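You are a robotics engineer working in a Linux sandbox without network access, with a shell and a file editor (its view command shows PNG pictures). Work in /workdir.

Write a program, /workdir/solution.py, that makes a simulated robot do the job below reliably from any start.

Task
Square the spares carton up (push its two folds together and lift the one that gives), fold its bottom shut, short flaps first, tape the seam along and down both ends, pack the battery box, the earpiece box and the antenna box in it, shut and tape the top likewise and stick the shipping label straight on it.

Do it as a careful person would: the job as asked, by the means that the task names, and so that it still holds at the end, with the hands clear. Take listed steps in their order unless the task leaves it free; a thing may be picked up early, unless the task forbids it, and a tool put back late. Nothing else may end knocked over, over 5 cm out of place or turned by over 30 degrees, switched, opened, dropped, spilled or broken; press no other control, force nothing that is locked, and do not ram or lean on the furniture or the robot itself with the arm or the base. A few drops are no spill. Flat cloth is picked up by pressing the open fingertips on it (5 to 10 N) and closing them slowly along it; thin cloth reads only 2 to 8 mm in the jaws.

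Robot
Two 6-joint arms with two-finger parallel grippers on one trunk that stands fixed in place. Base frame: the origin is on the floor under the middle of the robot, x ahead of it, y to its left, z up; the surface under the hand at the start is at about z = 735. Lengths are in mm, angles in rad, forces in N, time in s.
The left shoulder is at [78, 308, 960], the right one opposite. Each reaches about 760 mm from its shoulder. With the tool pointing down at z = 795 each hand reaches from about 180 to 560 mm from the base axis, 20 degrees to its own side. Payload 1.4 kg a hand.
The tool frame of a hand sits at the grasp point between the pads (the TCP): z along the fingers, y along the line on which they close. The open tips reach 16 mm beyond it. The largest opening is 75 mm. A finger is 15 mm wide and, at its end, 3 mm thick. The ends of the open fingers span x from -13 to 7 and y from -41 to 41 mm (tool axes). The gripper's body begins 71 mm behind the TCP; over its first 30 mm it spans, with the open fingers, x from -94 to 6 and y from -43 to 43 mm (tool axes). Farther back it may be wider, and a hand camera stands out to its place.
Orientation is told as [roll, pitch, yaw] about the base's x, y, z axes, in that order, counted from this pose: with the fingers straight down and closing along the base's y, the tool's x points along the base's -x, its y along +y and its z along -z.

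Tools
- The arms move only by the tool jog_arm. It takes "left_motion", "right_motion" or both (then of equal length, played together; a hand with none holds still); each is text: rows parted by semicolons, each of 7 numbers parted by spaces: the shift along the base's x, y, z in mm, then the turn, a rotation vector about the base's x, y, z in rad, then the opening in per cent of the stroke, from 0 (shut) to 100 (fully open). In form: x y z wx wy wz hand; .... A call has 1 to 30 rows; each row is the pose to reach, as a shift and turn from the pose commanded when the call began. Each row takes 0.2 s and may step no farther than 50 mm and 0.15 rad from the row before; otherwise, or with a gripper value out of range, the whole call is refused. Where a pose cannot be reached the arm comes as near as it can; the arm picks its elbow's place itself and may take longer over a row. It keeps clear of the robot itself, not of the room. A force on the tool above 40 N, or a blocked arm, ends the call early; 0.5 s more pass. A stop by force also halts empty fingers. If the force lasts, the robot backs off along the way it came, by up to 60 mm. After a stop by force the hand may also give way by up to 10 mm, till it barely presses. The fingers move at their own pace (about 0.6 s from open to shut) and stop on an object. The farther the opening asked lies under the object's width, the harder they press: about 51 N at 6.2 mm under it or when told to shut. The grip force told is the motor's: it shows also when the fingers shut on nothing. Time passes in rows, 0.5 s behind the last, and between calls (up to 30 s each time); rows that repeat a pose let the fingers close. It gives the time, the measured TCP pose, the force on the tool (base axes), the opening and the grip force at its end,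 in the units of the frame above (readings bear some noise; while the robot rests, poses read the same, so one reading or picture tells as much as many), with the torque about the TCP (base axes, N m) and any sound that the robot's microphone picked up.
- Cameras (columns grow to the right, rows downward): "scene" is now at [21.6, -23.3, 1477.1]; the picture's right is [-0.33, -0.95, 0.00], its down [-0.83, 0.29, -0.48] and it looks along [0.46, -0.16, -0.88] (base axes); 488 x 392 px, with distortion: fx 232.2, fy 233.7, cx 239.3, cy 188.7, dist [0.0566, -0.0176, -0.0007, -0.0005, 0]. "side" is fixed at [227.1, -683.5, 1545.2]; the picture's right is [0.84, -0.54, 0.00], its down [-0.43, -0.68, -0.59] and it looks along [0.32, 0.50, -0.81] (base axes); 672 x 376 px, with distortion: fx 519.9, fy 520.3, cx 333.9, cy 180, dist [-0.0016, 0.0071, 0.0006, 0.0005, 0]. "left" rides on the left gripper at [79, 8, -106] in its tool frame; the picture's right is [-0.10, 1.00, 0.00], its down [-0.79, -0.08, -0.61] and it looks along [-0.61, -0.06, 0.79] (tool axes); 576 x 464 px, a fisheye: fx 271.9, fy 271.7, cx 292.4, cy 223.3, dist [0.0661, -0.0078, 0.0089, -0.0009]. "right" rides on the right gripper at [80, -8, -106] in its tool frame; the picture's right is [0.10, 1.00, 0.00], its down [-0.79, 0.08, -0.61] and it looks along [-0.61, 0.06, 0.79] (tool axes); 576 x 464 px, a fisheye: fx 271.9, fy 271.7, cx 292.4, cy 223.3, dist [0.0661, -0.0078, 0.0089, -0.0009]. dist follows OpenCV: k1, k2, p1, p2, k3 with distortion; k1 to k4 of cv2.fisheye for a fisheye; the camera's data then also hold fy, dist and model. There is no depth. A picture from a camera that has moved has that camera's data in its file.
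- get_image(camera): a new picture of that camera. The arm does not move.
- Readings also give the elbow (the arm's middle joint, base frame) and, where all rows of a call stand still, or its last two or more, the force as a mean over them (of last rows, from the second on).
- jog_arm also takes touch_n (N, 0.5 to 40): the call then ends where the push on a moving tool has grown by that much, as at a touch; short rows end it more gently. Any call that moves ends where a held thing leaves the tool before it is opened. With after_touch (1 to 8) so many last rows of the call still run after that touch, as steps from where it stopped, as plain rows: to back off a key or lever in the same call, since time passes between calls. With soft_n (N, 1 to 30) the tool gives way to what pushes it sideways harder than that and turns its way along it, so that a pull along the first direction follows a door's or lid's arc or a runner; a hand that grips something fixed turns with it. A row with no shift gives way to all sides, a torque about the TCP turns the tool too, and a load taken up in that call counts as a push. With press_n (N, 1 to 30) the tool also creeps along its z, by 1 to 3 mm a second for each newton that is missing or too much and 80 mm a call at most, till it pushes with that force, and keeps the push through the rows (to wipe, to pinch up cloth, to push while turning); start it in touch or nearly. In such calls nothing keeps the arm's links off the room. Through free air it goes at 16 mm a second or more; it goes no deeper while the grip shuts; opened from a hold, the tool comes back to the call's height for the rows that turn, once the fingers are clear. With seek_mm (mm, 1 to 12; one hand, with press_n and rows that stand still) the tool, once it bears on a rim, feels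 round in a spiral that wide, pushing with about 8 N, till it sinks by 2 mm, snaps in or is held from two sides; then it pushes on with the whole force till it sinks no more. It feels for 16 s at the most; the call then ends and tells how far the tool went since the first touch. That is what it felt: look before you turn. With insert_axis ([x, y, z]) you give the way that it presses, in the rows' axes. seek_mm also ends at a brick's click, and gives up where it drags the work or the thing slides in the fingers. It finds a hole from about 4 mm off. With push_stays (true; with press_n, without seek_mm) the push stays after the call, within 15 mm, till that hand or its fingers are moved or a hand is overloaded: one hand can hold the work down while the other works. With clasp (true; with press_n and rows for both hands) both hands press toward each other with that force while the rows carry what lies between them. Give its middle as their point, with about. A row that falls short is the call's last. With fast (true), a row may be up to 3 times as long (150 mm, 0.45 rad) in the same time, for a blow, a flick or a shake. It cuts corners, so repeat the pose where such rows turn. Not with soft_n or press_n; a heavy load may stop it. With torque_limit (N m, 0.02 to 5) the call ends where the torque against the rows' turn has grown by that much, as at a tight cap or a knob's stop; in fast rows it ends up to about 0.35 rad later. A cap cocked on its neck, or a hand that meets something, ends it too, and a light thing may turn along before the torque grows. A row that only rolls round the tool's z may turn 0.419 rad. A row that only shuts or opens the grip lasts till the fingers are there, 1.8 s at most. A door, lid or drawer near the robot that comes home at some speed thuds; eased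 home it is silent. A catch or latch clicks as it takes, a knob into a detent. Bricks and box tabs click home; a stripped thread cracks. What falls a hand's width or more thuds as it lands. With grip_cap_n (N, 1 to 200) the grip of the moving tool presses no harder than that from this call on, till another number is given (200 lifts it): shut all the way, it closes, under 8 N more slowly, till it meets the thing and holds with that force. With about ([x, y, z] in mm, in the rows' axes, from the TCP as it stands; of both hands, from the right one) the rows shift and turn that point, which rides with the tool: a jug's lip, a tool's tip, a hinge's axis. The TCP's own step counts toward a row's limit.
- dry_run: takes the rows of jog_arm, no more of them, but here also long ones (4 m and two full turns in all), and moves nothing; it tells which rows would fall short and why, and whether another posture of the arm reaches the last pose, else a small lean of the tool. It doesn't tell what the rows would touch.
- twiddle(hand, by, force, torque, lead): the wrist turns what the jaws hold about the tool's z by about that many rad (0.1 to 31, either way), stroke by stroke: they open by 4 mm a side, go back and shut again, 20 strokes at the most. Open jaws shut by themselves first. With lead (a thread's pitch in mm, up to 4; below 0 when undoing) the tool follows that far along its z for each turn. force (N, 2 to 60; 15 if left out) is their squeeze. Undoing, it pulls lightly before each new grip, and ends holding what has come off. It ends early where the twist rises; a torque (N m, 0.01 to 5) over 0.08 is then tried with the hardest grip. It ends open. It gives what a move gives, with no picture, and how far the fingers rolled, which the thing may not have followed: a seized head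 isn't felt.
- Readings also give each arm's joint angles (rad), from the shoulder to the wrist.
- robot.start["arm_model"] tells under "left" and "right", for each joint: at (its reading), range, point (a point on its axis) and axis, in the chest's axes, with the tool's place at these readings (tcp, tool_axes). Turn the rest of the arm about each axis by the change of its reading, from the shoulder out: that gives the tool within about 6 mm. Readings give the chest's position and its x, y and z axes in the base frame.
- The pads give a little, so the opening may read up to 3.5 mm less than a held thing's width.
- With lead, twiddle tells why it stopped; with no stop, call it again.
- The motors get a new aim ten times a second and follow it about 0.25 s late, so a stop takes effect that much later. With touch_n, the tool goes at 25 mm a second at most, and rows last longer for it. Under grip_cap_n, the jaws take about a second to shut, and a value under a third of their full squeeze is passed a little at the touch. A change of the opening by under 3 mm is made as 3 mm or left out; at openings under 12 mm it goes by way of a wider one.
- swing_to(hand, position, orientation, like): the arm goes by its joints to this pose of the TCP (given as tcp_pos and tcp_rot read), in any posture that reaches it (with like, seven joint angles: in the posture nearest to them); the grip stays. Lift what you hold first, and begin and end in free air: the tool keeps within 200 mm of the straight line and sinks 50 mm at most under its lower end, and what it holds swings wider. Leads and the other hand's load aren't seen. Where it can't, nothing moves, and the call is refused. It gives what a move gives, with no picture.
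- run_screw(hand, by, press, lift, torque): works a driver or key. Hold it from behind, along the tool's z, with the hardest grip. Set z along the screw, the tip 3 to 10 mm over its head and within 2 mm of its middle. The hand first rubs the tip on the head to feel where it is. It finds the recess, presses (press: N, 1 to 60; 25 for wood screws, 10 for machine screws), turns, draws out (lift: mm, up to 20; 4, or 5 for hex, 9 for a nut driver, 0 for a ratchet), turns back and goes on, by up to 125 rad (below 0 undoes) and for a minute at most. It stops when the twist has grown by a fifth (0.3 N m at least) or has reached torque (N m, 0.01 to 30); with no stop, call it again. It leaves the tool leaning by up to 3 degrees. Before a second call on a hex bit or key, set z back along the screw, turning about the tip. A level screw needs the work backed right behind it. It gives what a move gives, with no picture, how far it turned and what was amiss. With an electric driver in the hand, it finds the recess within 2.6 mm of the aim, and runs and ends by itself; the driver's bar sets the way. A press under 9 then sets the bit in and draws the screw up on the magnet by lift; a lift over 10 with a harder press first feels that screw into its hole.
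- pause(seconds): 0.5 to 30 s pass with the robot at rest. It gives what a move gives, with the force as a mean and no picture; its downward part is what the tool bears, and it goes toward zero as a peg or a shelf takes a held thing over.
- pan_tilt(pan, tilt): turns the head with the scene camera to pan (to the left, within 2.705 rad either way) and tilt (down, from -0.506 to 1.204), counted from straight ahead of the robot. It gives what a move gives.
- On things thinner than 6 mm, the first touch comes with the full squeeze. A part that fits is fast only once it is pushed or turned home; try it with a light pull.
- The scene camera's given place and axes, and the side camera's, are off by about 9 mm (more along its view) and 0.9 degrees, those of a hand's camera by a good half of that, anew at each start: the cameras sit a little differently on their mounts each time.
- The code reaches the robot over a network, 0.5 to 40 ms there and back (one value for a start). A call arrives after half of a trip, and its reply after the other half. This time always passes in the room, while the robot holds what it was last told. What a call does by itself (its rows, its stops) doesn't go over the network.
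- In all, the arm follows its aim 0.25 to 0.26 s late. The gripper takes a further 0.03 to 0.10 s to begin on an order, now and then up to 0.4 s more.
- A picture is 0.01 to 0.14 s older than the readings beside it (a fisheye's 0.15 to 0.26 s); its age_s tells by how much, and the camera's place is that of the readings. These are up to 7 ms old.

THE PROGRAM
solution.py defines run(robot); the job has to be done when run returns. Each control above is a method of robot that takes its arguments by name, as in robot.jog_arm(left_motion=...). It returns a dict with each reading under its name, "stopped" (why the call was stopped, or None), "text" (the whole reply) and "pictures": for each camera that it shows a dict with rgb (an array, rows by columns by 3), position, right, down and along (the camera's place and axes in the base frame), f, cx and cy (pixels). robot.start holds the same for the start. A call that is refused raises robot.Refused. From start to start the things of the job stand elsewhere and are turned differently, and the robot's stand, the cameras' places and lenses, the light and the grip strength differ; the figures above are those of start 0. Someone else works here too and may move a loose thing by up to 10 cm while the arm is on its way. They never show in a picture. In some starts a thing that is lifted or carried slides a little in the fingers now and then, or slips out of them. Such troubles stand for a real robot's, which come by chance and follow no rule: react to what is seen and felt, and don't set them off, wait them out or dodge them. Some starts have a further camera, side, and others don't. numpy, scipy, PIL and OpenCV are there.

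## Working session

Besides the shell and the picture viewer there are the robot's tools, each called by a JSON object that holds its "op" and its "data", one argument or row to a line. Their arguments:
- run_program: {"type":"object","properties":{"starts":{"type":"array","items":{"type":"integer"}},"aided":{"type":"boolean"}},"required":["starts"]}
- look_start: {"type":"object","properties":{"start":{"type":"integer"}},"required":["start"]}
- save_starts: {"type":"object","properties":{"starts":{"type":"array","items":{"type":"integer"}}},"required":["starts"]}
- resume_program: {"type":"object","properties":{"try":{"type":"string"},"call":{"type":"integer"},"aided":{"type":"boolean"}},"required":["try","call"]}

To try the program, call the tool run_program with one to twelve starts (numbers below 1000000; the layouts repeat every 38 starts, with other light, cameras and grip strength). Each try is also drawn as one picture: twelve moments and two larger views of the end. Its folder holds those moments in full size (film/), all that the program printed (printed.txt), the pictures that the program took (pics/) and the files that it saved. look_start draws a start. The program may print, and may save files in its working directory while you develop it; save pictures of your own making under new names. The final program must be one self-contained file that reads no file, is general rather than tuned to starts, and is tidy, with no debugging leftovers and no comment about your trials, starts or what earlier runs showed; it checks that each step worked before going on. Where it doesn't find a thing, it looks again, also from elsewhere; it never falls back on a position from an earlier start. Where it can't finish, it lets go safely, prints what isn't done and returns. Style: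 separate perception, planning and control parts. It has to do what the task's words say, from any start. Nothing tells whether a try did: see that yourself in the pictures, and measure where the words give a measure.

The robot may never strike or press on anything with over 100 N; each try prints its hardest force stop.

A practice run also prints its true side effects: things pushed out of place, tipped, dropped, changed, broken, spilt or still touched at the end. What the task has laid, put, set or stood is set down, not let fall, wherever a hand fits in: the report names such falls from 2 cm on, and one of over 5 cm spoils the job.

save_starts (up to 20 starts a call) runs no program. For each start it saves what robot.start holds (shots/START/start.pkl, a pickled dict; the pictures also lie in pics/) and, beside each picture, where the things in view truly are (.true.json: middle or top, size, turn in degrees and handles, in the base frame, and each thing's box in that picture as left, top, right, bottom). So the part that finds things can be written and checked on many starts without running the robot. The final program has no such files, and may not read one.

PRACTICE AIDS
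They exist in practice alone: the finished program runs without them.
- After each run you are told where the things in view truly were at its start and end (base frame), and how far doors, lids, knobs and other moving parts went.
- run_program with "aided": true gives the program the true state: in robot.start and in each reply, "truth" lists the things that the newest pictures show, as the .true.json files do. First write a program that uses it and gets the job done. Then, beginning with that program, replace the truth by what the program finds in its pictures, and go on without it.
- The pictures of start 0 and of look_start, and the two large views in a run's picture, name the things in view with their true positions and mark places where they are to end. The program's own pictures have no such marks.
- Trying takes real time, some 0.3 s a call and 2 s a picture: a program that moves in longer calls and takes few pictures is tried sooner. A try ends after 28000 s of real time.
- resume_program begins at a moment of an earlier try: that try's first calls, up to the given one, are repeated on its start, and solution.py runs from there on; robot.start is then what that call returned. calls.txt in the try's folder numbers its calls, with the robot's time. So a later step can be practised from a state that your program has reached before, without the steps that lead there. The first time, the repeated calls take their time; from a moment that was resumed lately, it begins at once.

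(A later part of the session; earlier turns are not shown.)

```bash
cd /workdir && cat src/things.py
```

```text
from geometry import *

# ======================================================================================================================
# The things of the job
# ======================================================================================================================

TABLE = 735.0
HALF_LONG, HALF_WIDE, FLAP = 123.5, 88.5, 85.0          # the carton's outside
RIM_BOTTOM_UP, RIM_UPRIGHT = 920.0, 836.0               # height of the upper flaps' creases
SIDES = {'left': -EX, 'right': EX, 'front': -EY, 'back': EY}
SHORT_FLAPS, LONG_FLAPS = ('right', 'left'), ('back', 'front')
BOX_SIZES = {'battery box': (90, 52, 28), 'earpiece box': (70, 50, 32), 'antenna box': (120, 34, 26)}
LABEL_LONG, LABEL_WIDE, FEEDER_TOP = 114.0, 76.0, 810.0


def sheet(corner, one_way, other_way):
    return np.array([corner, corner + one_way, corner + one_way + other_way, corner + other_way])


def at_spots(spots, points):
    """Where points of a thing (k, 3) lie when it stands at each of these spots (..., 3: x, y, yaw)."""
    return spots[..., None, :] * vec(1, 1, 0) + TABLE * EZ + points @ rz(-spots[..., 2])


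@dataclass(frozen=True)
class Placed:
    """A thing's place on the table. Its own axes are a (along it), b (across it) and z."""
    x: float
    y: float
    yaw: float

    @property
    def xy(self):
        return vec(self.x, self.y)

    @property
    def spot(self):
        return vec(self.x, self.y, self.yaw)

    @property
    def R(self):
        return rz(self.yaw)

    @property
    def a(self):
        return self.R[:, 0]

    @property
    def b(self):
        return self.R[:, 1]

    @property
    def origin(self):
        return vec(self.x, self.y, TABLE)

    def at(self, along, across=0.0, up=0.0):
        return self.world(vec(along, across, up))

    def world(self, points):
        return self.origin + points @ self.R.T

    def local(self, points):
        return (points - self.origin) @ self.R

    def put(self, spot):
        return replace(self, x=spot.x, y=spot.y, yaw=spot.yaw)

    def shifted(self, shift):
        return replace(self, x=self.x + shift[0], y=self.y + shift[1])

    def toward(self, spot, share):
        x, y = self.xy + (spot.xy - self.xy) * share
        return replace(self, x=x, y=y, yaw=self.yaw + wrapped(spot.yaw - self.yaw) * share)

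    def near(self, spot, distance, angle):
        return norm(self.xy - spot.xy) < distance and abs(wrapped(self.yaw - spot.yaw)) < angle

    def block(self, middle, half):
        return Block(self.at(*middle), self.R, half)

    def faces(self):
        return np.concatenate([block.faces() for block in self.blocks()])


@dataclass(frozen=True)
class Table(Placed):
    """The table, placed by its front left corner."""

    def faces(self):
        return self.world(sheet(ZERO, 300 * EX, -800 * EY))[None]

    def blocks(self):
        return [self.block((450, -900, -35), (450, 900, 35))]

    def inside(self, points):
        """How far points lie from the front and left edges."""
        local = self.local(points)
        return np.minimum(local[..., 0], -local[..., 1])


@dataclass(frozen=True)
class Leaflet(Placed):
    """The leaflet, placed by the middle of its foot; it leans back along a."""

    def faces(self):
        return self.world(sheet(-210 * EY, 420 * EY, vec(67, 0, 132)))[None]

    def blocks(self):
        return [Block(self.at(93, 0, 120), self.R @ ry(27), (30, 210, 150))]


@dataclass(frozen=True)
class Feeder(Placed):
    """The label feeder, placed by the middle of the label that it offers at its end toward -a."""

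    def blocks(self):
        return [self.block((26, 0, 37.5), (59, 60, 37.5))]


@dataclass(frozen=True)
class Label(Placed):
    z: float = FEEDER_TOP

    def faces(self):
        corner = vec(-LABEL_LONG / 2, -LABEL_WIDE / 2, self.z - TABLE)
        return self.world(sheet(corner, LABEL_LONG * EX, LABEL_WIDE * EY))[None]

    def blocks(self):
        return [self.block((0, 0, self.z - TABLE), (LABEL_LONG / 2, LABEL_WIDE / 2, 1))]


@dataclass(frozen=True)
class Box(Placed):
    name: str = ''
    floor: float = TABLE

    @property
    def size(self):
        return vec(*BOX_SIZES[self.name])

    @property
    def opening(self):
        """How far the fingers open to take it."""
        return min(100, (self.size[1] + 26) / STROKE)

    def blocks(self):
        return [self.block((0, 0, self.floor - TABLE + self.size[2] / 2), self.size / 2)]


@dataclass(frozen=True)
class Gun(Placed):
    """The tape gun, lying on its side; a points from the handle to the roller and b to the roll and the blade."""
    MIDDLE = 29.0
    ROLL, ROLLER, HANDLE = vec(31, 7.5, 0), vec(140, -49.5, 0), vec(-93, -17, 0)
    GRIP, BALANCE, WEIGHT = vec(-54, -17, -4), vec(33, -5, 0), 4.4
    BALLS = vec((31, 7.5, 0, 58), (140, -49.5, 15, 14), (140, -49.5, -15, 14), (120, -35, 15, 18), (120, -35, -15, 18),
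                (92, -25, 0, 30), (-90, -17, 0, 18), (-115, -17, 0, 18), (-140, -17, 0, 18))

    @property
    def origin(self):
        return vec(self.x, self.y, TABLE + self.MIDDLE)

    def blocks(self):
        return [self.block(self.HANDLE, (60, 11, 16)), Disc(self.world(self.ROLL), 55, self.MIDDLE),
                self.block((112, -35, 0), (42, 28, self.MIDDLE))]

    def faces(self):
        """The handle and the roll."""
        rim = self.ROLL + 24 * EZ + 55 * rz(np.arange(14) * 30.0)[:, :, 0]
        top = [[self.ROLL + 24 * EZ, *rim[i:i + 3]] for i in range(0, 12, 2)]
        side = [sheet(rim[i], rim[i + 1] - rim[i], -48 * EZ) for i in range(12)]
        return np.concatenate([self.blocks()[0].faces(), self.world(np.array(top + side))])


@dataclass(frozen=True)
class Tube(Placed):
    """The carton as it lies, placed by the middle of the long wall on the table; its top flaps point along b.

    Its short walls lean toward a and rise by the angle: that is 2 when it is flat and 90 when it is square.
    """
    angle: float = 2.0
    HALF_FLOOR, WALL, HALF_DEEP = 120.0, 170.0, 136.0

    def section(self):
        """The corners of its outside, from the fold at -a round by the table."""
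        rise = vec(cos(self.angle), 0, sin(self.angle)) * self.WALL + vec(0, 0, 7)
        foot = vec(self.HALF_FLOOR + 3 * sin(self.angle), 0, 0)
        return np.array([-foot, foot, foot + rise, -foot + rise])

    def faces(self):
        corners = self.section() - self.HALF_DEEP * EY
        sides = np.roll(corners, -1, 0) - corners
        return self.world(np.array([sheet(c, side, 2 * self.HALF_DEEP * EY) for c, side in zip(corners, sides)]))

    def blocks(self):
        low, high = self.section().min(0), self.section().max(0)
        return [self.block((low + high) / 2, (high - low) / 2 + self.HALF_DEEP * EY)]


@dataclass(frozen=True)
class Carton(Placed):
    """The carton as it stands, placed by the middle of its rim, with the angles of its upper flaps.

    A flap stands up at 0 and lies flat at 90. The skew turns the short walls out of square.
    """
    rim: float = RIM_BOTTOM_UP
    skew: float = 0.0
    left: float = 0.0
    right: float = 0.0
    front: float = 0.0
    back: float = 0.0

    @property
    def origin(self):
        return vec(self.x, self.y, self.rim)

    @property
    def play(self):
        """About how far it may be out of square: a taped bottom or folded flaps hold it."""
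        return 4.0 if self.rim == RIM_BOTTOM_UP and self.left + self.right < 120 else 0.5

    def crease(self, side):
        """The middle of a flap's crease, axes there (outward, along it, up), and its half length."""
        short = side in SHORT_FLAPS
        outward = self.R @ rz(self.skew * short) @ SIDES[side]
        reach = self.R @ rz(self.skew * (not short)) @ SIDES[side] * ((HALF_LONG if short else HALF_WIDE) - 2)
        middle = self.origin + reach + (-2 if short else 2) * EZ
        return middle, frame(EZ, outward), HALF_WIDE if short else HALF_LONG

    def wall(self, side):
        middle, R, half = self.crease(side)
        height = middle[2] - TABLE
        return Block(middle - height / 2 * EZ, R, (2, half, height / 2))

    def flap(self, side):
        middle, R, half = self.crease(side)
        R = R @ ry(-getattr(self, side))
        return Block(middle + R[:, 2] * FLAP / 2, R, (2, half - 4, FLAP / 2))

    def blocks(self, without=()):
        return [part(side) for side in SIDES if side not in without for part in (self.wall, self.flap)]

    def body(self):
        """The carton up to its rim, as one block."""
        height = self.rim + 4 - TABLE
        return self.block((0, 0, 4 - height / 2), (HALF_LONG, HALF_WIDE, height / 2))

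    def faces(self):
        return np.array([block.faces()[1] for block in self.blocks()] + [self.body().faces()[4]])

    def shut(self):
        return replace(self, left=90, right=90, front=90, back=90)
```

```bash
cd /workdir && sed -n 1,380p src/planning.py
```

```text
from things import *

# ======================================================================================================================
# Planning: ways for the arms
# ======================================================================================================================

SHUT_HAND = tool_balls(0)
ENOUGH = 0.45                                           # a way with this score needs no bettering
TOWARD_MIDDLE = {'left': 1, 'right': -1}                # along the carton's a


@dataclass(frozen=True)
class Aim:
    """Where a hand is to be, its opening and the force that it is to exert there. What is left out stays."""
    p: np.ndarray = None
    R: np.ndarray = None
    grip: float = None
    push: np.ndarray = None

    def after(self, last):
        return replace(last, **{name: value for name, value in vars(self).items() if value is not None})


def tip_aim(tip, R, grip=None, push=None):
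    return Aim(tip - TIP * R[:, 2], R, grip, push)


@dataclass(frozen=True)
class Way:
    """Poses for a hand, one after another, and how well they suit its arm: 1 is roomy, below 0 impossible."""
    hand: str
    score: float
    p: np.ndarray
    R: np.ndarray

    def aim(self, index, grip=None, push=None):
        return Aim(self.p[index], self.R[index], grip, push)

    def tip(self, index):
        return self.p[index] + TIP * self.R[index][:, 2]

    def balls(self, tool, extra=0.0):
        middles, radii = arm_balls(self.hand, solve(self.hand, self.p, self.R)[0], tool)
        return Balls(middles, radii + extra)


def clearance(hand, joints, tool, obstacles):
    """The least distance from an arm to the obstacles and to the robot itself."""
    middles, radii = arm_balls(hand, joints, tool)
    gaps = [(obstacle.gap(middles) - radii).min(-1) for obstacle in [*obstacles, MAST]]
    gaps.append((PLATFORM.gap(middles[..., 4:, :]) - radii[4:] - 5).min(-1))
    gaps.append((norm(middles[..., :3, None, :] - middles[..., None, 11:, :]) - 40 - radii[11:]).min((-1, -2)))
    gaps.append((norm(middles[..., 9:, :] - ARM_FOOT[hand]) - 60 - radii[9:]).min(-1))
    return np.min(gaps, 0)


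def ease(hand, p, R, tool, obstacles):
    """The scores of n ways of m poses each (p: n, m, 3; R: n, m, 3, 3)."""
    joints, margin = solve(hand, p, R)
    score = np.minimum(margin.min(-1) / 0.4, 1.5)
    score[np.abs(np.diff(joints, axis=1)).max((1, 2), initial=0) > 1.6] = -1
    good = score > 0
    if good.any():
        room = np.minimum(clearance(hand, joints[good], tool, obstacles).min(-1) / 30, 1.5)
        score[good] = np.minimum(score[good], room) + 0.1 * np.maximum(score[good], room) * (room > 0)
    return score


def room_ease(p, R, tool, obstacles):
    """The scores of the same ways by the room that these balls of the tool have, with no regard to the arm."""
    middles = p[..., None, :] + tool[:, :3] @ np.swapaxes(R, -1, -2)
    return np.min([(obstacle.gap(middles) - tool[:, 3]).min((1, 2)) for obstacle in obstacles], 0) / 30


def best_way(hand, p, R, tool, obstacles, limit=np.inf, liking=0.0):
    """The best of n ways. limit caps their scores, and liking is added to them for the choice."""
    R = np.broadcast_to(R, p.shape + (3,))
    scores = np.minimum(ease(hand, p, R, tool, obstacles), limit)
    best = np.argmax(scores + liking * (scores > 0.1))
    return Way(hand, scores[best], p[best], R[best])


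def tip_way(hand, tips, R, tool, obstacles, **options):
    return best_way(hand, tips - TIP * R[..., 2], R, tool, obstacles, **options)


def gliding_way(hand, p, R, obstacles, limit=np.inf):
    """Takes one of n poses at each of m stations (p: m, n, 3), so that the arm has room and the hand turns little."""
    stations, R = np.arange(len(p)), np.broadcast_to(R, p.shape + (3,))
    scores = ease(hand, p.reshape(-1, 1, 3), R.reshape(-1, 1, 3, 3), SHUT_HAND, obstacles).reshape(p.shape[:2])
    scores = np.minimum(scores, limit)
    kept = stations[:, None], np.argsort(-scores)[:, :250]
    scores, p, R = scores[kept], p[kept], R[kept]
    rolls, costs = solve(hand, p, R)[0][..., 5], np.exp(np.minimum(-scores / 0.2, 12))
    total, came_from = costs[0], []
    for i in stations[1:]:
        turning = 3 - R[i - 1].reshape(-1, 9) @ R[i].reshape(-1, 9).T
        options = total[:, None] + 2 * turning + 9 * (np.abs(rolls[i - 1][:, None] - rolls[i]) > 1.5)
        came_from.append(options.argmin(0))
        total = options.min(0) + costs[i]
    picks = [total.argmin()]
    for before in reversed(came_from):
        picks.insert(0, before[picks[0]])
    return Way(hand, scores[stations, picks].min(), p[stations, picks], R[stations, picks])


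def route(hand, start, goal, tool, obstacles, margin=25.0):
    """Joint angles along a short way that keeps clear, or None. Near its ends it may be as close as they are."""
    random, ends = np.random.default_rng(0), np.array([start, goal])
    end_gaps, end_places = clearance(hand, ends, tool, obstacles) - 3, tool_pose(hand, ends)[0]
    low, high = LOWEST + vec(0.1, 0.1, 0.6, 0.1, 0.2, 0.1), HIGHEST - vec(0.1, 0.1, 0.1, 0.1, 0.2, 0.1)

    def rate(ways, steps):
        share = np.linspace(0, 1, steps)[:, None]
        joints = (ways[:, :-1, None] * (1 - share) + ways[:, 1:, None] * share).reshape(len(ways), -1, 6)
        places = tool_pose(hand, joints)[0]
        wanted = np.minimum(margin, (end_gaps + 0.25 * norm(places[..., None, :] - end_places)).min(-1))
        lack = np.maximum(wanted - clearance(hand, joints, tool, obstacles), 0).max(-1)
        return lack, (norm(np.diff(places, axis=1)) + 150 * norm(np.diff(joints, axis=1))).sum(-1) + 300 * lack

    way = np.linspace(start, goal, 5)
    lack = rate(way[None], 12)[0][0]
    if lack == 0:
        return ends
    for spread in (0.5, 0.5, 0.35, 0.25, 0.15, 0.1, 0.06, 0.6, 0.6, 0.4, 0.4, 0.25, 0.15, 0.1, 0.05):
        noise = 0.6 * random.normal(size=(99, 1, 6)) + 0.5 * random.normal(size=(99, 3, 6))
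        ways = np.repeat(way[None], 100, 0)
        ways[1:, 1:-1] = np.clip(way[1:-1] + spread * noise * vec(0.6, 0.7, 0.7, 1, 1, 1), low, high)
        lacks, costs = rate(ways, 8)
        way, lack = ways[costs.argmin()], lacks[costs.argmin()]
        if lack < 2 and spread < 0.07:
            break
    return way if lack < 0.5 * margin else None


def viewing_aims(hand, flat, obstacles, count=10):
    """Poses over the work, as unlike as can be, from which a hand's camera sees the flat carton."""
    random, side = np.random.default_rng(0), TOWARD_MIDDLE[hand]
    R = attitude(*random.uniform((0, -80 - 30 * side, -180), (70, 80 - 30 * side, 180), (6000, 3)).T)
    p = random.uniform((330, -350 + 130 * side, 840), (560, 50 + 130 * side, 1040), (6000, 3)) - TIP * R[..., 2]
    rays = unit(outline(flat.blocks()[0].faces()[5:], 4) - (p + R @ HAND_CAMERA)[:, None]) @ R
    shown = ((rays @ vec(-0.5, 0, 0.87) > 0.66) & (rays @ vec(0.6, 0, 0.8) > 0)).mean(1)
    good = (ease(hand, p[:, None], R[:, None], tool_balls(100), obstacles) > 0.8) * shown
    kept = np.argsort(-good)[:min(150, np.count_nonzero(good))]
    joints, picks = solve(hand, p[kept], R[kept])[0] * vec(2, 2, 2, 1, 1, 0.7), [0]
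    while len(picks) < count:
        picks.append(norm(joints[:, None] - joints[picks]).min(1).argmax())
    return [Aim(p[kept[i]], R[kept[i]], 100) for i in sorted(picks, key=lambda i: joints[i, 5])]


def looking_way(hand, point, outward, obstacles, distance, aside):
    """A pose from which a hand's camera looks over the fingertips, as squarely as can be, at a point of a surface."""
    random = np.random.default_rng(0)
    R = attitude(*random.uniform((0, -180, -180), (75, 180, 180), (6000, 3)).T)
    rays = (R @ unit(random.uniform((-0.35, -aside, 1), (0, aside, 1), (6000, 3)))[..., None])[..., 0]
    p = point - distance * rays - R @ HAND_CAMERA
    return best_way(hand, p[:, None], R[:, None], tool_balls(100), obstacles, -rays @ outward - 0.3)


# ----------------------------------------------------------------------------------------------------------------------
# Moving things on the table


def lowered(obstacles, depth):
    """The obstacles, with the table and the flat carton sunk a little so that fingertips may come down to them."""
    return [o.sunk(depth) if isinstance(o, Block) and o.middle[2] < TABLE + 10 else o for o in obstacles]


def pressing_way(hand, points, obstacles, hover=35):
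    """A shut hand comes down on the first point, passes the others and rises. The fingertips' edges would not grip."""
    tips = np.vstack([points[0] + hover * EZ, points, points[-1] + hover * EZ])
    R = attitude(*grid(range(0, 41, 10), range(0, 360, 20), range(0, 360, 30)))
    R = R[np.abs(R[:, 2, 0]) < 0.36]
    return gliding_way(hand, tips[:, None] - TIP * R[..., 2], R, lowered(obstacles, 12))


def dragging_ways(thing, goal, points, obstacles, hover=35):
    """Both hands bear on points of a thing (in its own axes) and take it to the goal."""
    ways = {}
    for hand in HANDS:
        passed = np.array([thing.toward(goal, share).world(points[hand]) for share in np.linspace(0, 1, 5)])
        ways[hand] = pressing_way(hand, passed, obstacles, hover)
        obstacles = obstacles + [replace(ways[hand], p=ways[hand].p[1:-1:2], R=ways[hand].R[1:-1:2]).balls(SHUT_HAND, 20)]
    return ways


def flat_dragging_ways(flat, goal, obstacles):
    middle, leftward = vec(Tube.WALL / 2, 0, 11), EY @ flat.toward(goal, 0.5).R
    spread = leftward * min(150, 105 / max(abs(leftward[1]), 0.1))
    return dragging_ways(flat, goal, {'left': middle + spread, 'right': middle - spread}, obstacles)


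def shut_dragging_ways(carton, goal, obstacles):
    points = {'left': vec(-85, 45, 4), 'right': vec(70, -45, 4)}
    return dragging_ways(carton, goal, points, obstacles, 30 + 30 * cos(carton.front))


def moving_poses(thing, goal, points, R, hover, lift=0):
    """For n holds on a thing (in its own axes): over it, on it, lifted, half way, at the goal, down, and over it."""
    stations = [(thing.toward(goal, share), up) for share, up in
                ((0, hover), (0, 0), (0, lift), (0.5, lift), (1, lift), (1, 0), (1, hover))]
    return (np.stack([there.world(points) + up * EZ for there, up in stations], 1),
            np.stack([there.R @ R for there, _ in stations], 1))


def sliding_way(box, goal, obstacles):
    """The left hand takes a box by its sides and slides it to the goal, or as far toward it as one hold allows."""
    along, tilt, lean, turn, roll = grid((-0.25, 0, 0.25), range(-50, 51, 10), (-10, 0, 10), (-14, 0, 14), (0, 180))
    held, obstacles = rz(turn) @ rx(lean) @ attitude(tilt, 0, roll), lowered(obstacles, 14)
    points = np.outer(along, box.size[0] * EX) + 13 * EZ - TIP * held[..., 2]
    liking = -np.abs([along / 5, tilt / 1000, lean / 60, turn / 120]).sum(0)
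    for share in (1, 0.7, 0.4):
        p, R = moving_poses(box, box.toward(goal, share), points, held, 50)
        limit = room_ease(p[:, 1:2], R[:, 1:2], tool_balls(box.opening), obstacles) + 0.25
        way = best_way('left', p, R, tool_balls(box.opening - 45), obstacles, np.minimum(limit, 0.6), liking)
        if way.score > 0.1:
            break
    return way


def towing_way(carton, goal, obstacles):
    """The left hand pinches the upright back flap and takes the carton along by it."""
    along, across, up, tilt = grid(range(-100, -39, 15), [HALF_WIDE - 2], [66], (45, 55, 65))
    return best_way('left', *moving_poses(carton, goal, np.c_[along, across, up], attitude(tilt, 0), 45),
                    tool_balls(60), obstacles, liking=-np.abs(along + 70) / 60 - np.abs(tilt - 55) / 30)


# ----------------------------------------------------------------------------------------------------------------------
# Squaring the carton up and standing it on its top flaps

RAISING = (  # the wall's angle, the push between the hands, how far the tip lags under the fold, the hand's lean
    (2, 28, 3, 0), (4, 28, 3, 0), (7, 28, 3, 0), (11, 28, 3, 0), (22, 14, 8, 0), (32, 8, 10, 0), (45, 5, 14, 0.1),
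    (60, 3, 18, 0.2), (75, 2, 20, 0.3), (90, 2, 20, 0.3))
TIPPING = (  # the tilt of the carton, that of the pinched flap, the share of the way, the height, the lifting force
    (0, -20, 0, 0, 0), (10, -12, 0.1, 0, 0.5), (25, -8, 0.35, 2, 0.5), (40, -6, 0.6, 5, 0.7), (55, -5, 0.85, 8, 1),
    (65, -4, 1, 8, 1), (65, -3, 1, 0, 0), (73, -2, 1, 0, 0), (81, -1, 1, 0, -0.3), (89, -1, 1, 0, -0.5))


def backing_aim(tube, out, up, lean=0.7, push=None):
    """The left fingertips at the fold that stays on the table; they slant so as to meet the lower layer."""
    return tip_aim(tube.at(-Tube.HALF_FLOOR - out, 0, up), rz(10) @ frame(lean * tube.a - EZ, -tube.b), 0, push)


def raising_aim(tube, angle, out, lag, lean=0.0, push=None):
    """The right fingertips at the fold that rises; they stand so as to meet the upper layer."""
    tip = tube.at(Tube.HALF_FLOOR + Tube.WALL * cos(angle) + out, 0, 2 + Tube.WALL * sin(angle) - lag)
    fingers = (0.08 - 1.25 * lean) * tube.a + (0.05 + angle / 360) * tube.b - EZ
    return tip_aim(tip, frame(fingers, -tube.b), 0, push)


def overfolding_aim(tube, angle, force=0.0, down=0.0):
    """The right fingertips on the outside of the raised wall."""
    along, outward = cos(angle) * tube.a + sin(angle) * EZ, sin(angle) * tube.a - cos(angle) * EZ
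    tip = tube.at(Tube.HALF_FLOOR) + 150 * along + 4 * outward
    return tip_aim(tip, frame(0.3 * tube.b - 0.35 * tube.a - EZ, -tube.b), 0, -force * outward - down * EZ)


def way_through(hand, aims, tool, obstacles):
    return best_way(hand, np.array([[a.p for a in aims]]), np.array([[a.R for a in aims]]), tool, obstacles)


def squaring_ways(tube, obstacles):
    left = [backing_aim(tube, 25, 60), backing_aim(tube, 25, 2), backing_aim(tube, 3, 3, 1.5)]
    right = [raising_aim(tube, 0, 25, -60), raising_aim(tube, 0, 25, 0), raising_aim(tube, 45, 8, 14, 0.1),
             raising_aim(tube, 90, 10, 20, 0.3), overfolding_aim(tube, 133)]
    return [way_through(hand, aims, SHUT_HAND, lowered(obstacles, 20)) for hand, aims in zip(HANDS, (left, right))]


def squaring_line(tube, obstacles):
    """The tube, shifted so that its middle line lies where the hands have room to push, and the score of that."""
    def score(line):
        return min(ENOUGH, *(way.score for way in squaring_ways(line, obstacles)))

    line = max((tube.shifted(across * tube.b) for across in (0, -10, 10, -20)), key=score)
    return line, score(line)


def tube_nudging_way(tube, obstacles):
    """The fingertips push the near end of the right side, which turns the carton's bottom toward the left hand."""
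    return pressing_way('right', tube.world(grid((150, 118, 85), [-100], [40]).T),
                        obstacles + tube.shifted(-62 * tube.a).blocks())


def tipping_frames(tube, goal):
    """For each row of TIPPING, the tube's lower far edge, about which it tips, and its axes."""
    start, end = tube.at(0, 133), vec(goal.x, goal.y, TABLE) - 89 * goal.b
    return [(start + (end - start) * share + up * EZ, tube.toward(goal, share).R @ rx(-tilt))
            for tilt, _, share, up, _ in TIPPING]


def tipping_way(tube, goal, obstacles):
    """The left hand pinches the upper bottom flap: before it, on it, through TIPPING, and clear above it."""
    along, turn, roll = grid(range(-90, 41, 20), range(-80, 61, 10), (0, 180))
    held = rz(turn) @ frame(EY, -EX) @ rz(roll)
    hinge = np.c_[along, np.full_like(along, -181), np.full_like(along, 176)]
    frames = tipping_frames(tube, goal)
    p = [edge + (hinge + rx(row[1]) @ vec(0, -66, 0)) @ axes.T for (edge, axes), row in zip(frames, TIPPING)]
    R = [axes @ rx(row[1]) @ held for (_, axes), row in zip(frames, TIPPING)]
    on = frames[0][0] + (hinge - 66 * EY) @ tube.R.T
    clear = np.minimum(42 / cos(turn), (along + 140) / np.maximum(-sin(turn), 0.1))[:, None] + 10
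    p = np.stack([on - clear * (tube.R @ held)[..., 2] + 8 * EZ, on, *p, p[-1] - clear * R[-1][..., 2] + 10 * EZ], 1)
    R = np.stack([R[0], R[0], *R, R[-1]], 1)
    limit = room_ease(p[:, 1:2], R[:, 1:2], HAND_BALLS, replace(tube, angle=90).blocks()) + 0.3
    return best_way('left', p, R, tool_balls(10), obstacles, np.minimum(limit, 0.7), -np.abs(along + 20) / 300)


# ----------------------------------------------------------------------------------------------------------------------
# Folding flaps

SHORT_FOLD = vec(0, 0, 12, 25, 38, 52, 67, 76, 84, 95, 110, 128, 143, 156)
ON_TIPS = 7                                             # from this station on, the fingertips bear on the flap
LONG_FOLD = vec(0, 0, 10, 20, 32, 45, 57, 70, 82, 92)


def folding_way(hand, carton, side, angles, turned, choices, obstacles, liking=0.0):
    """Shut fingers lie across a flap's edge from inside and bear it down; then they turn and go on with their tips.

    choices: rows of the place along the crease, the first and last tilt, and the first and last heading from outward.
    """
    middle, axes, _ = carton.crease(side)
    outward, crease = axes[:, 0], axes[:, 1]
    place, tilt0, tilt1, off0, off1 = choices[:, :, None]
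    R = attitude(tilt0 + (tilt1 - tilt0) * turned, heading(outward) + off0 + (off1 - off0) * turned)
    along, outside = (ry(-angles) @ EZ) @ axes.T, (ry(-angles) @ EX) @ axes.T
    slant = R[..., 2] @ crease
    over = np.clip((R[..., 2] * outside).sum(-1) / np.sqrt(1 - slant ** 2), 0, 1)[..., None]
    place = place + 23 * slant[:, :1] / np.sqrt(1 - slant[:, :1] ** 2)
    tips = middle + 2 * EZ + place[..., None] * crease + (FLAP - 23 * np.sqrt(1 - over ** 2)) * along + (23 * over + 6) * outside
    tips[:, 0] += 25 * EZ
    return tip_way(hand, tips, R, SHUT_HAND, obstacles, liking=liking)


def short_folding_way(carton, side, obstacles):
    place, tilt0, tilt1, off, kept = grid((-20, 0, 20), (66, 70), (20, 30), range(-20, 21, 10), (0, 0.5, 1))
    deep = replace(carton, **{other: 130 for other in SHORT_FLAPS if getattr(carton, other) > 45})
    return folding_way('right', carton, side, SHORT_FOLD, np.interp(SHORT_FOLD, (67, 76, 110), (0, 0.66, 1)),
                       np.array([place, tilt0, tilt1, off, off * kept]), obstacles + deep.blocks(without=[side]),
                       tilt0 / 10 + tilt1 / 100 - np.abs(off) / 150)


def long_folding_way(carton, side, obstacles):
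    choices = grid((-85, -65, -45, -25), (66, 70, 74, 78), (30, 40, 50), (30, 40, 50, 60), (0, 0.5, 1))
    steep = np.tan(np.radians(choices[1])) * sin(choices[3]) > np.tan(np.radians(58))
    place, tilt0, tilt1, off, kept = choices[:, steep]
    sign = -SIDES[side][1]
    parts = [carton.body().sunk(14)] + ([carton.flap('front')] if side == 'back' else [])
    return folding_way('left', carton, side, LONG_FOLD, ramp(LONG_FOLD, 50, 90),
                       np.array([sign * place, tilt0, tilt1, sign * (90 - off), sign * (90 - off * kept)]), obstacles + parts)


# ----------------------------------------------------------------------------------------------------------------------
# Taping

ROLLER_RADIUS = 13.0
TAPING = (  # the roller's place along the seam and above the rim, and the gun's lean
    (175, -48, 12), (137, -48, 14), (137, 0, 18), (116, 22, 20), (50, 17, 35), (-30, 17, 38),
    (-85, 17, 42), (-150, 20, 42), (-150, -8, 43), (-150, -48, 44), (-137, -48, 31), (-180, 50, 35))
TAPING_GRASP = attitude(18, 0, 180)                     # tool axes in the gun's axes


def gun_balls(grasp, grip=Gun.GRIP):
    return np.c_[(Gun.BALLS[:, :3] - grip) @ grasp, Gun.BALLS[:, 3]]


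def gun_way(gun, obstacles):
    """Over the gun's handle and on it, in the grasp for taping."""
    grip = gun.world(Gun.GRIP)
    return best_way('right', np.array([[grip + 70 * EZ, grip]]), gun.R @ TAPING_GRASP, tool_balls(60),
                    lowered(obstacles, 20))


def gun_moving_way(gun, goal, obstacles):
    """The right hand takes the gun by its handle and carries it low over the table."""
    tilts, back = grid((20, 28, 36, 44), (0, 25, 50, 80))
    p, R = moving_poses(gun, goal, Gun.GRIP - np.outer(back, EX), attitude(tilts, 0), 55, 25)
    return best_way('right', p, R, tool_balls(60), lowered(obstacles, 20), 0.5, -tilts / 200 - back / 150)


def gun_nudging_way(gun, obstacles):
    """The fingertips push the end of the handle to the left, which turns the gun."""
```

```bash
cd /workdir && sed -n 380,746p src/planning.py
```

```text
    """The fingertips push the end of the handle to the left, which turns the gun."""
    pivot = gun.world(Gun.BALANCE)
    beside = gun.world(Gun.HANDLE + vec(-40, -35, -4)) - pivot
    return pressing_way('right', pivot + rz(vec(0, -12, -24)) @ beside, obstacles + gun.blocks()[1:])


def roller_aim(carton, grasp, along, up, lean, across=0.0, push=None):
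    """The gun stands on its roller, square to the seam, and leans by its handle toward the left end."""
    axes = carton.R @ np.column_stack([(sin(lean), 0, -cos(lean)), (cos(lean), 0, sin(lean)), -EY])
    return Aim(carton.at(along, across, up) + axes @ (Gun.GRIP - Gun.ROLLER), axes @ grasp, 0, push)


def taping_way(carton, obstacles, stations=TAPING):
    aims = [roller_aim(carton, TAPING_GRASP, *station) for station in stations]
    return way_through('right', aims, tool_balls(30, gun_balls(TAPING_GRASP)), obstacles)


def holding_way(carton, tips, R, grip, stations, obstacles, liking):
    """The left hand comes down on the carton's top, out of the way of the right arm at these stations."""
    tips = carton.world(tips)[:, None] + vec(70, 35, 0)[:, None] * EZ
    p, R = tips - TIP * R[:, None, :, 2], np.repeat(R[:, None], 3, 1)
    middles, radii = arm_balls('left', solve('left', p[:, -1], R[:, -1])[0], tool_balls(grip))
    radii = radii + np.r_[[25] * 9, [18] * 3, [8] * (len(radii) - 12)]
    other = taping_way(carton, [], stations).balls(tool_balls(30, gun_balls(TAPING_GRASP)))
    limit = np.minimum((other.gap(middles) - radii).min(-1) / 30, room_ease(p, R, HAND_BALLS, [carton.body()])) + 0.5
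    return best_way('left', p, R, tool_balls(grip), obstacles, limit, liking)


def seam_holding_way(carton, obstacles):
    """Open fingers hold one long flap each, while the tape is started."""
    along, tilt = grid((-78, -70), (55, 60, 65))
    return holding_way(carton, np.c_[along, 0 * along, 0 * along + 10], carton.R @ attitude(tilt, 0), 100, TAPING[:5],
                       obstacles, -np.abs(tilt - 60) / 20)


def side_holding_way(carton, obstacles):
    """Shut fingers bear on the back of the top, so that the carton stands the roller's push on its left end."""
    along, tilt, toward = grid((-45, -30, -10, 10, 40), (60, 70, 78), range(-120, -30, 10))
    return holding_way(carton, np.c_[along, 0 * along + 66, 0 * along + 10], attitude(tilt, toward), 0, TAPING[6:],
                       obstacles, -np.abs(along + 30) / 200)


def taping_ways(carton, obstacles):
    return (way(carton, obstacles) for way in (taping_way, seam_holding_way, side_holding_way))


# ----------------------------------------------------------------------------------------------------------------------
# Turning the carton over

TALL_HALF = vec(HALF_LONG, HALF_WIDE, 92.5)             # with one end's flaps folded and the other's straight
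CLASP = vec(0, -66, 72.5)                               # from its middle to the line that the fingertips clasp
ROLLING = (  # the roll, the share of the way, the shift along b, the height over the table, the downward push
    (0, 0, 0, 0, 0), (12, 0, 0, 0, 0), (25, 0, 0, 0, 0), (40, 0.2, 0, 3, 0), (56, 0.6, 0, 14, 0), (56, 1, -40, 10, 0),
    (57, 1, -35, 0, 0), (66, 1, -5, 0, 0), (78, 1, 5, 0, 0.5), (90, 1, 0, 0, 1.5), (90, 1, 0, 0, 4), (100, 1, 27, 0, 4),
    (110, 1, 54, 0, 4), (120, 1, 80, 0, 3), (135, 1, 112, 0, 1), (150, 1, 132, 0, 0), (165, 1, 142, 0, 0),
    (180, 1, 144, 0, 0.5))
ON_SIDE = 9                                             # at this row the carton lies on its side
HAND_CORNERS = np.c_[np.r_[grid((-94, -44, 6), (-43, 43), (-71, -101)).T, vec((99, 0, -106), (79, -25, -100), (79, 25, -100))],
                     np.zeros(15)]


def rolling_blocks(carton, goal):
    """The carton at each row of ROLLING."""
    start, end = carton.at(0, CLASP[1]) * vec(1, 1, 0), goal.at(0, -78) * vec(1, 1, 0)
    blocks = []
    for roll, share, shift, up, _ in ROLLING:
        axes = carton.toward(goal, share).R @ rx(-roll)
        height = TABLE + up + np.abs(axes[2]) @ TALL_HALF
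        clasped = start + (end - start) * share + shift * goal.b
        blocks.append(Block((clasped - axes @ CLASP) * vec(1, 1, 0) + height * EZ, axes, TALL_HALF))
    return blocks


def clasping_way(hand, blocks, obstacles):
    """Shut fingers press on an end wall with their flank, which grips, while the carton rolls between them."""
    inward = TOWARD_MIDDLE[hand] * EX
    pitch, reach, roll = grid(range(-90, 91, 6), (0.48, 0.53, 0.58, 0.63), (-20, -10, 0, 10, 20, 160, 170, 180, 190, 200))
    held = rx(pitch) @ attitude(np.degrees(np.arcsin(reach)), heading(inward), roll + 90)
    held = held[(np.abs(inward @ held)[:, 1] > 0.77) | (held[:, 2, 2] < -0.75)]
    R = np.stack([frame(EZ, block.R[:, 0]) @ held for block in blocks])
    p = np.array([block.middle + block.R @ (CLASP - 126 * inward) for block in blocks])[:, None] - 13 * R[..., 2]
    limit = [2 * room_ease(p[i, :, None], R[i, :, None], HAND_CORNERS, [block]) for i, block in enumerate(blocks)]
    return gliding_way(hand, p, R, lowered(obstacles, 12), np.array(limit))


# ----------------------------------------------------------------------------------------------------------------------
# Packing

GRASP_TILT, ENTRY_TILT, GRIP_HEIGHT = 33.0, 48.0, 11.0
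FROM_END, NEAREST = 15.0, 52.0      # the fingertips from a box's end; along the carton, with room for the hand's camera
LANES = {'battery box': -34.0, 'earpiece box': 34.0, 'antenna box': 0.0}        # across the carton


def box_grasps(box, spots, askew=0):
    """For each spot of the box, two ways round: the poses over it and on it, as (2 n, 2, 3) and (2 n, 2, 3, 3)."""
    spots = (spots[:, None] + vec((0, 0, 0), (0, 0, 180))).reshape(-1, 3)
    tips = at_spots(spots, grid([box.size[0] / 2 - FROM_END], [0], GRIP_HEIGHT + vec(70, 0)).T)
    R = np.repeat(attitude(GRASP_TILT, spots[:, 2] + askew)[:, None], 2, 1)
    return tips - TIP * R[..., 2], R


def grasping_way(box, obstacles):
    """The hold for packing. If the fingers have to come askew, the box turns as they shut."""
    ways = (best_way('left', *box_grasps(box, box.spot[None], askew), tool_balls(box.opening), lowered(obstacles, 14))
            for askew in (0, -8, 8, -16, 16))
    return max(ways, key=lambda way: min(way.score, 0.15))


def packing_aim(carton, along, across, z, grip=None, push=None):
    """The left fingertips in or over the open carton; the hand is steep inside it and tilts to reach high over it."""
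    R = carton.R @ attitude(np.interp(z, (800, 965), (GRASP_TILT, ENTRY_TILT)), 0)
    return tip_aim(carton.at(along, across, z - carton.rim), R, grip, push)


def packing_way(carton, obstacles):
    stations = ((55, 0, 965), (55, 0, 880), (55, 0, 800), (55, -34, 755), (55, 34, 755))
    return way_through('left', [packing_aim(carton, *s) for s in stations], tool_balls(60), lowered(obstacles, 14))


# ----------------------------------------------------------------------------------------------------------------------
# Labelling

LABEL_LANE, LABEL_GRIP = 43.0, -40.0                    # across the carton's top; the fingertips along the label
PEELING = (  # the fingertips along the label and above it, and the change of the hand's tilt
    (-85, 5, 0), (-60, -4, 0), (LABEL_GRIP, -4, 0), (-55, -1, -1), (-80, 4, -4), (-110, 11, -7), (-140, 26, -10),
    (-140, 96, -10))
LAYING = (  # the fingertips along the carton and above its rim, and the hand's tilt
    (-30, 110, 72), (-30, 65, 72), (-33, 50, 72), (-37, 35, 70), (-40, 22, 66), (LABEL_GRIP, 12, 62),
    (LABEL_GRIP, 16, 62), (-62, 21, 62), (-120, 36, 62))


def labelling_ways(feeder, carton, obstacles):
    """The ways through PEELING and LAYING for one hold on the label, with the jaws closing up and down."""
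    ways = []
    for tilt, askew, roll in product((70, 75, 80), (0, -12, 12, -24, 24, -36, 36), (90, -90)):
        along, up, change = np.transpose(PEELING)
        tips = feeder.world(np.c_[along, 0 * along, FEEDER_TOP - TABLE + up])[None]
        R = feeder.R @ attitude(tilt + change, askew, roll)
        peeling = tip_way('left', tips, R, tool_balls(30), obstacles + [carton.body()])
        along, up, tilts = np.transpose(LAYING)
        tips = carton.world(np.c_[along, 0 * along + LABEL_LANE, up])[None]
        laying = tip_way('left', tips, carton.R @ attitude(tilts, askew, roll), SHUT_HAND, obstacles + feeder.blocks())
        liking = min(peeling.score, laying.score, 0.5) - abs(askew) / 200 - (tilt - 70) / 100 + 0.01 * (roll > 0)
        ways.append((liking, peeling, laying))
    return max(ways, key=lambda way: way[0])[1:]


# ======================================================================================================================
# Planning: where on the table each step is done
# ======================================================================================================================


def choose(candidates, scores):
    """The first candidate whose scores are all good enough, or else the one whose worst score is best."""
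    best, best_score = None, -np.inf
    for candidate in candidates:
        score = ENOUGH
        for part in scores(candidate):
            score = min(score, part)
            if score <= best_score:
                break
        else:
            best, best_score = candidate, score
            if score >= ENOUGH:
                break
    return best


def around(thing, xs, ys, yaws, weight=5.0):
    """The thing with these shifts and turns, the least changed first."""
    changes = sorted(product(xs, ys, yaws), key=lambda change: norm(vec(*change) * vec(1, 1, weight)))
    return [replace(thing, x=thing.x + x, y=thing.y + y, yaw=thing.yaw + yaw) for x, y, yaw in changes]


def room(things, blocks):
    """The least gap between these things and the blocks."""
    points = np.concatenate([outline(thing.faces()) for thing in things])
    return min((block.gap(points).min() for block in blocks), default=999.0)


def swept(*stops):
    return [a.toward(b, share) for a, b in zip(stops, stops[1:]) for share in (0.25, 0.5, 0.75, 1)]


class Layout:
    """The spots for the steps, chosen for the arms' reach and for the things that must stay where they are."""

    def __init__(self, table, fixed, gun, flat):
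        self.table, self.fixed, self.home, self.start = table, fixed, gun, flat
        self.back = choose(around(gun, (0, -12, -24), (0, 8, 16), (0, -6, -12, -18), 2), self.back_scores)
        shifts = range(-60, 181, 20), range(-20, 221, 20)
        near = around(Gun(table.x + 170, table.y - 890, 42), *shifts, (-9, -5, 0, 8))
        self.ready = choose(near, self.ready_scores)
        self.aside = choose([self.ready] + around(replace(near[0], yaw=15), *shifts, (-15, 0, 15)), self.aside_scores)
        self.early = fixed + self.aside.blocks()        # what stands about while the carton lies
        usual = Tube(450, min(-110, table.y - 440), -90)
        near = around(usual, range(-45, 121, 15), range(-100, 101, 20), (-10, -5, 0, 10))
        self.flat = choose([flat] * (abs(flat.yaw + 90) < 12) + near, self.flat_scores)
        self.stop = self.next_stop(flat)
        self.fixed = self.early + self.ready.blocks()
        aside = np.clip(table.y - 300, -75, 0)          # where the boxes have little room, the work moves right
        shifts, turns = (range(-40, 121, 20), range(-120, 61, 15)), (-10, -5, 0, 5)
        self.standing = choose(around(Carton(450, -120 + 0.7 * aside, -57), *shifts, turns), self.standing_scores)
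        usual = Carton(430, -115, -60, RIM_UPRIGHT)
        self.packing = choose(around(usual, *shifts, (-12, -6, 0, 6, 12)), self.packing_scores)
        self.rolling, self.taping = Carton(460, -120 + 0.7 * aside, -56).shut(), {}
        for rim in (RIM_BOTTOM_UP, RIM_UPRIGHT):
            usual = Carton(490, -145 + 0.5 * aside, -41, rim)
            near = around(usual, range(-80, 41, 20), range(-100, 61, 20), range(-20, 11, 5))
            self.taping[rim] = choose(near, self.taping_scores)
        self.rolling = choose(around(self.rolling, *shifts, turns), self.rolling_scores)

    @property
    def obstacles(self):
        return self.fixed + self.table.blocks()

    def back_scores(self, gun):
        yield gun_moving_way(gun, gun, self.obstacles).score + 0.15

    def gun_scores(self, gun):
        yield (self.table.inside(gun.at(*Gun.BALANCE)) - 70) / 60
        yield room([self.home.toward(gun, share) for share in (0.5, 1)], self.fixed) / 40
        yield gun_moving_way(gun, gun, self.obstacles).score + 0.1
        yield gun_moving_way(self.back, gun, self.obstacles).score + 0.35

    def ready_scores(self, gun):
        yield gun_way(gun, self.obstacles).score + 0.05
        yield from self.gun_scores(gun)

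    def aside_scores(self, gun):
        yield room([gun], self.start.blocks()) / 40
        yield from self.gun_scores(gun)

    def flat_scores(self, tube):
        yield (self.table.inside(np.array([tube.at(-150), tube.at(320)])).min() - 50) / 60
        yield room([tube, replace(tube, angle=135)], self.early) / 40
        yield squaring_line(tube, self.early + self.table.blocks())[1]
        standing = Carton(max(450, self.table.x + 90), min(-120, tube.y + 30), -57)
        yield tipping_way(tube.shifted((-15, 14)), standing, self.early + self.table.blocks()).score + 0.15

    def carton_scores(self, carton):
        yield (self.table.inside(carton.origin) - 55) / 70
        yield room([carton], self.fixed) / 50

    def short_flap_scores(self, carton):
        yield short_folding_way(replace(carton, right=85, yaw=carton.yaw + 3), 'left', self.obstacles).score + 0.2
        yield short_folding_way(carton, 'right', self.obstacles).score + 0.15

    def standing_scores(self, carton):
        yield from self.carton_scores(carton)
        yield from self.short_flap_scores(carton)
        yield tipping_way(self.flat, carton, self.obstacles).score + 0.2
        yield towing_way(carton, carton, self.obstacles).score

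    def taping_scores(self, carton):
        yield from self.carton_scores(carton)
        yield room([carton], self.home.blocks()) / 50
        yield from (way.score + 0.1 for way in taping_ways(carton, self.obstacles))
        yield towing_way(carton, carton, self.obstacles).score + 0.1
        yield from (long_folding_way(carton, side, self.obstacles).score + 0.15 for side in LONG_FLAPS)

    def packing_scores(self, carton):
        yield from self.carton_scores(carton)
        yield (self.table.inside(carton.at(HALF_LONG, -165)) + 10) / 60
        yield packing_way(carton, self.obstacles).score + 0.1
        yield from self.short_flap_scores(carton)
        blocks = rolling_blocks(Carton(0, 0, 0).put(carton), carton)[5::3]
        yield room(blocks, self.fixed) / 50
        yield from (clasping_way(hand, blocks, self.obstacles).score + 0.2 for hand in HANDS)

    def rolling_scores(self, carton):
        yield from self.carton_scores(carton)
        blocks = rolling_blocks(carton, self.packing)[:6]
        yield room(blocks, self.fixed) / 50
        yield from (clasping_way(hand, blocks[::2], self.obstacles).score + 0.2 for hand in HANDS)
        ways = shut_dragging_ways(self.taping[RIM_BOTTOM_UP], carton, self.obstacles)
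        yield from (way.score + 0.2 for way in ways.values())

    def folding(self, carton, boxes):
        """Where to tow the carton so that the right hand can fold its short flaps."""
        def scores(spot):
            yield from self.carton_scores(spot)
            yield room([spot.body()], boxes) / 20
            yield from self.short_flap_scores(spot)
            yield towing_way(carton, spot, self.obstacles).score + 0.2

        usual = self.standing if carton.rim == RIM_BOTTOM_UP else self.packing
        return choose(around(usual, (-30, -15, 0, 15), (-15, 0, 15, 30), (-4, -8, -12)), scores)

    def suits(self, flat):
        """Whether the flat carton lies near enough to its spot."""
        return flat.near(self.flat, 10, 4) or flat.near(self.flat, 20, 6) and min(self.flat_scores(flat)) > 0.25

    def next_stop(self, flat):
        """Where to drag the flat carton next: to its spot, or half way if it would turn far or brush something."""
        def scores(stop):
            yield (self.table.inside(stop.at(Tube.WALL / 2)) - 60) / 60
            yield (room(swept(flat, stop, self.flat), self.early) + 10) / 40

        if abs(wrapped(flat.yaw - self.flat.yaw)) < 45 and room(swept(flat, self.flat), self.early) > 0:
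            return self.flat
        return choose(around(flat.toward(self.flat, 0.5), range(-120, 41, 20), range(-60, 91, 30), [0]), scores)

    def keep_out(self, flat):
        """The room that the carton and the left fingers take up low over the table, all through the job."""
        spots = [self.standing, self.taping[RIM_BOTTOM_UP], self.rolling, self.packing, self.taping[RIM_UPRIGHT]]
        cartons = [carton.body() for carton in [self.standing] + swept(*spots)]
        tubes = [tube.blocks()[0] for tube in swept(self.start, self.stop, self.flat)]
        flat, extra = (flat, 0) if self.suits(flat) else (self.flat, 6)
        leaning = [flat.block((-50, 0, 20), (100, Tube.HALF_DEEP, 20))]
        fingers = [squaring_ways(squaring_line(flat, self.early)[0], [])[0].balls(SHUT_HAND, extra),
                   self.packing.block((-135, 45, -80), (20, 40, 20))]
        return cartons + tubes + leaning + fingers + rolling_blocks(self.rolling, self.packing)[::2]


def box_gaps(box, spots, obstacles):
    """The least gap between the box and the obstacles, for each of its spots (x, y, yaw)."""
    rim = box.local(outline(box.faces()[4:], 5))
    return np.min([obstacle.gap(at_spots(spots, rim)).min(-1) for obstacle in obstacles], 0)


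def pair_gaps(box, spots, other, other_spots):
    """The gap between two boxes, for each pair of their spots."""
    rim = at_spots(spots, box.local(outline(box.faces()[4:5], 4))) - at_spots(other_spots, ZERO[None])
    return beyond((rim @ rz(other_spots[..., 2]))[..., :2], other.size[:2] / 2).min(-1)


def parking_ways(box, keep_out, obstacles, layout):
    """The best ways for a box, with their costs: to a spot out of the way, on the table, within reach and not far."""
    moves = grid(range(-360, 301, 15), range(-120, 301, 15), range(-60, 91, 30)).T
    middles = box.origin + moves * vec(1, 1, 0)
    inside, free = layout.table.inside(middles), np.all([part.gap(middles + 10 * EZ) > 5 for part in keep_out], 0)
    moves, inside = (values[(inside > 28) & free | ~moves.any(-1)] for values in (moves, inside))
    ways, moved = box.spot + moves[:, None] * np.linspace(0.15, 1, 6)[:, None], moves.any(-1)
    gaps, later = box_gaps(box, ways[:, -1], keep_out), lowered(layout.obstacles, 14) + layout.packing.blocks()
    grasp = ease('left', *box_grasps(box, ways[:, -1]), tool_balls(box.opening), later).reshape(-1, 2).max(-1)
    lacks = (np.maximum(14 + 12 * moved - gaps, 0) + 5 * np.maximum(10 - gaps, 0)
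             + 100 * np.maximum(0.15 + 0.2 * moved - grasp, 0)
             + moved * (np.maximum(8 - box_gaps(box, ways, obstacles).min(-1), 0) + 0.3 * np.maximum(45 - inside, 0)))
    costs = norm(moves * vec(1, 1, 1.5)) + 100 * moved + 20 * lacks
    best = np.argsort(costs)[:150]
    return ways[best], costs[best]


def parking_moves(boxes, keep_out, obstacles, layout):
    """The boxes that have to be slid aside, each with its goal, in an order that keeps them off one another."""
    ways, costs = zip(*(parking_ways(box, keep_out, obstacles, layout) for box in boxes))
    moved = [(way[:, -1] != box.spot).any(-1) for box, way in zip(boxes, ways)]

    def spread(values, *axes):
        return np.expand_dims(values.T if axes[0] > axes[-1] else values, tuple(set(range(len(boxes))) - set(axes)))

    def hindrance(i, j):
        """For box i moving before box j."""
        first = pair_gaps(boxes[i], ways[i], boxes[j], boxes[j].spot).min(-1)
        second = pair_gaps(boxes[j], ways[j], boxes[i], ways[i][:, None, -1:])
        wanted = 22 + 10 * (moved[i][:, None] | moved[j])
        lacks = 2 * (np.maximum(8 - first, 0)[:, None] + np.maximum(8 - second.min(-1), 0))
        return spread(20 * (lacks + np.maximum(wanted - second[..., -1], 0)), i, j)

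    numbers = range(len(boxes))
    hindrances = {pair: hindrance(*pair) for pair in permutations(numbers, 2)}
    alone = sum(spread(costs[i], i) for i in numbers)
    totals = {order: alone + sum(map(hindrances.get, combinations(order, 2))) for order in permutations(numbers)}
    order = min(totals, key=lambda order: totals[order].min())
    picks = np.unravel_index(totals[order].argmin(), alone.shape)
    return [(boxes[i], Box(*ways[i][picks[i], -1], boxes[i].name)) for i in order if moved[i][picks[i]]]
```

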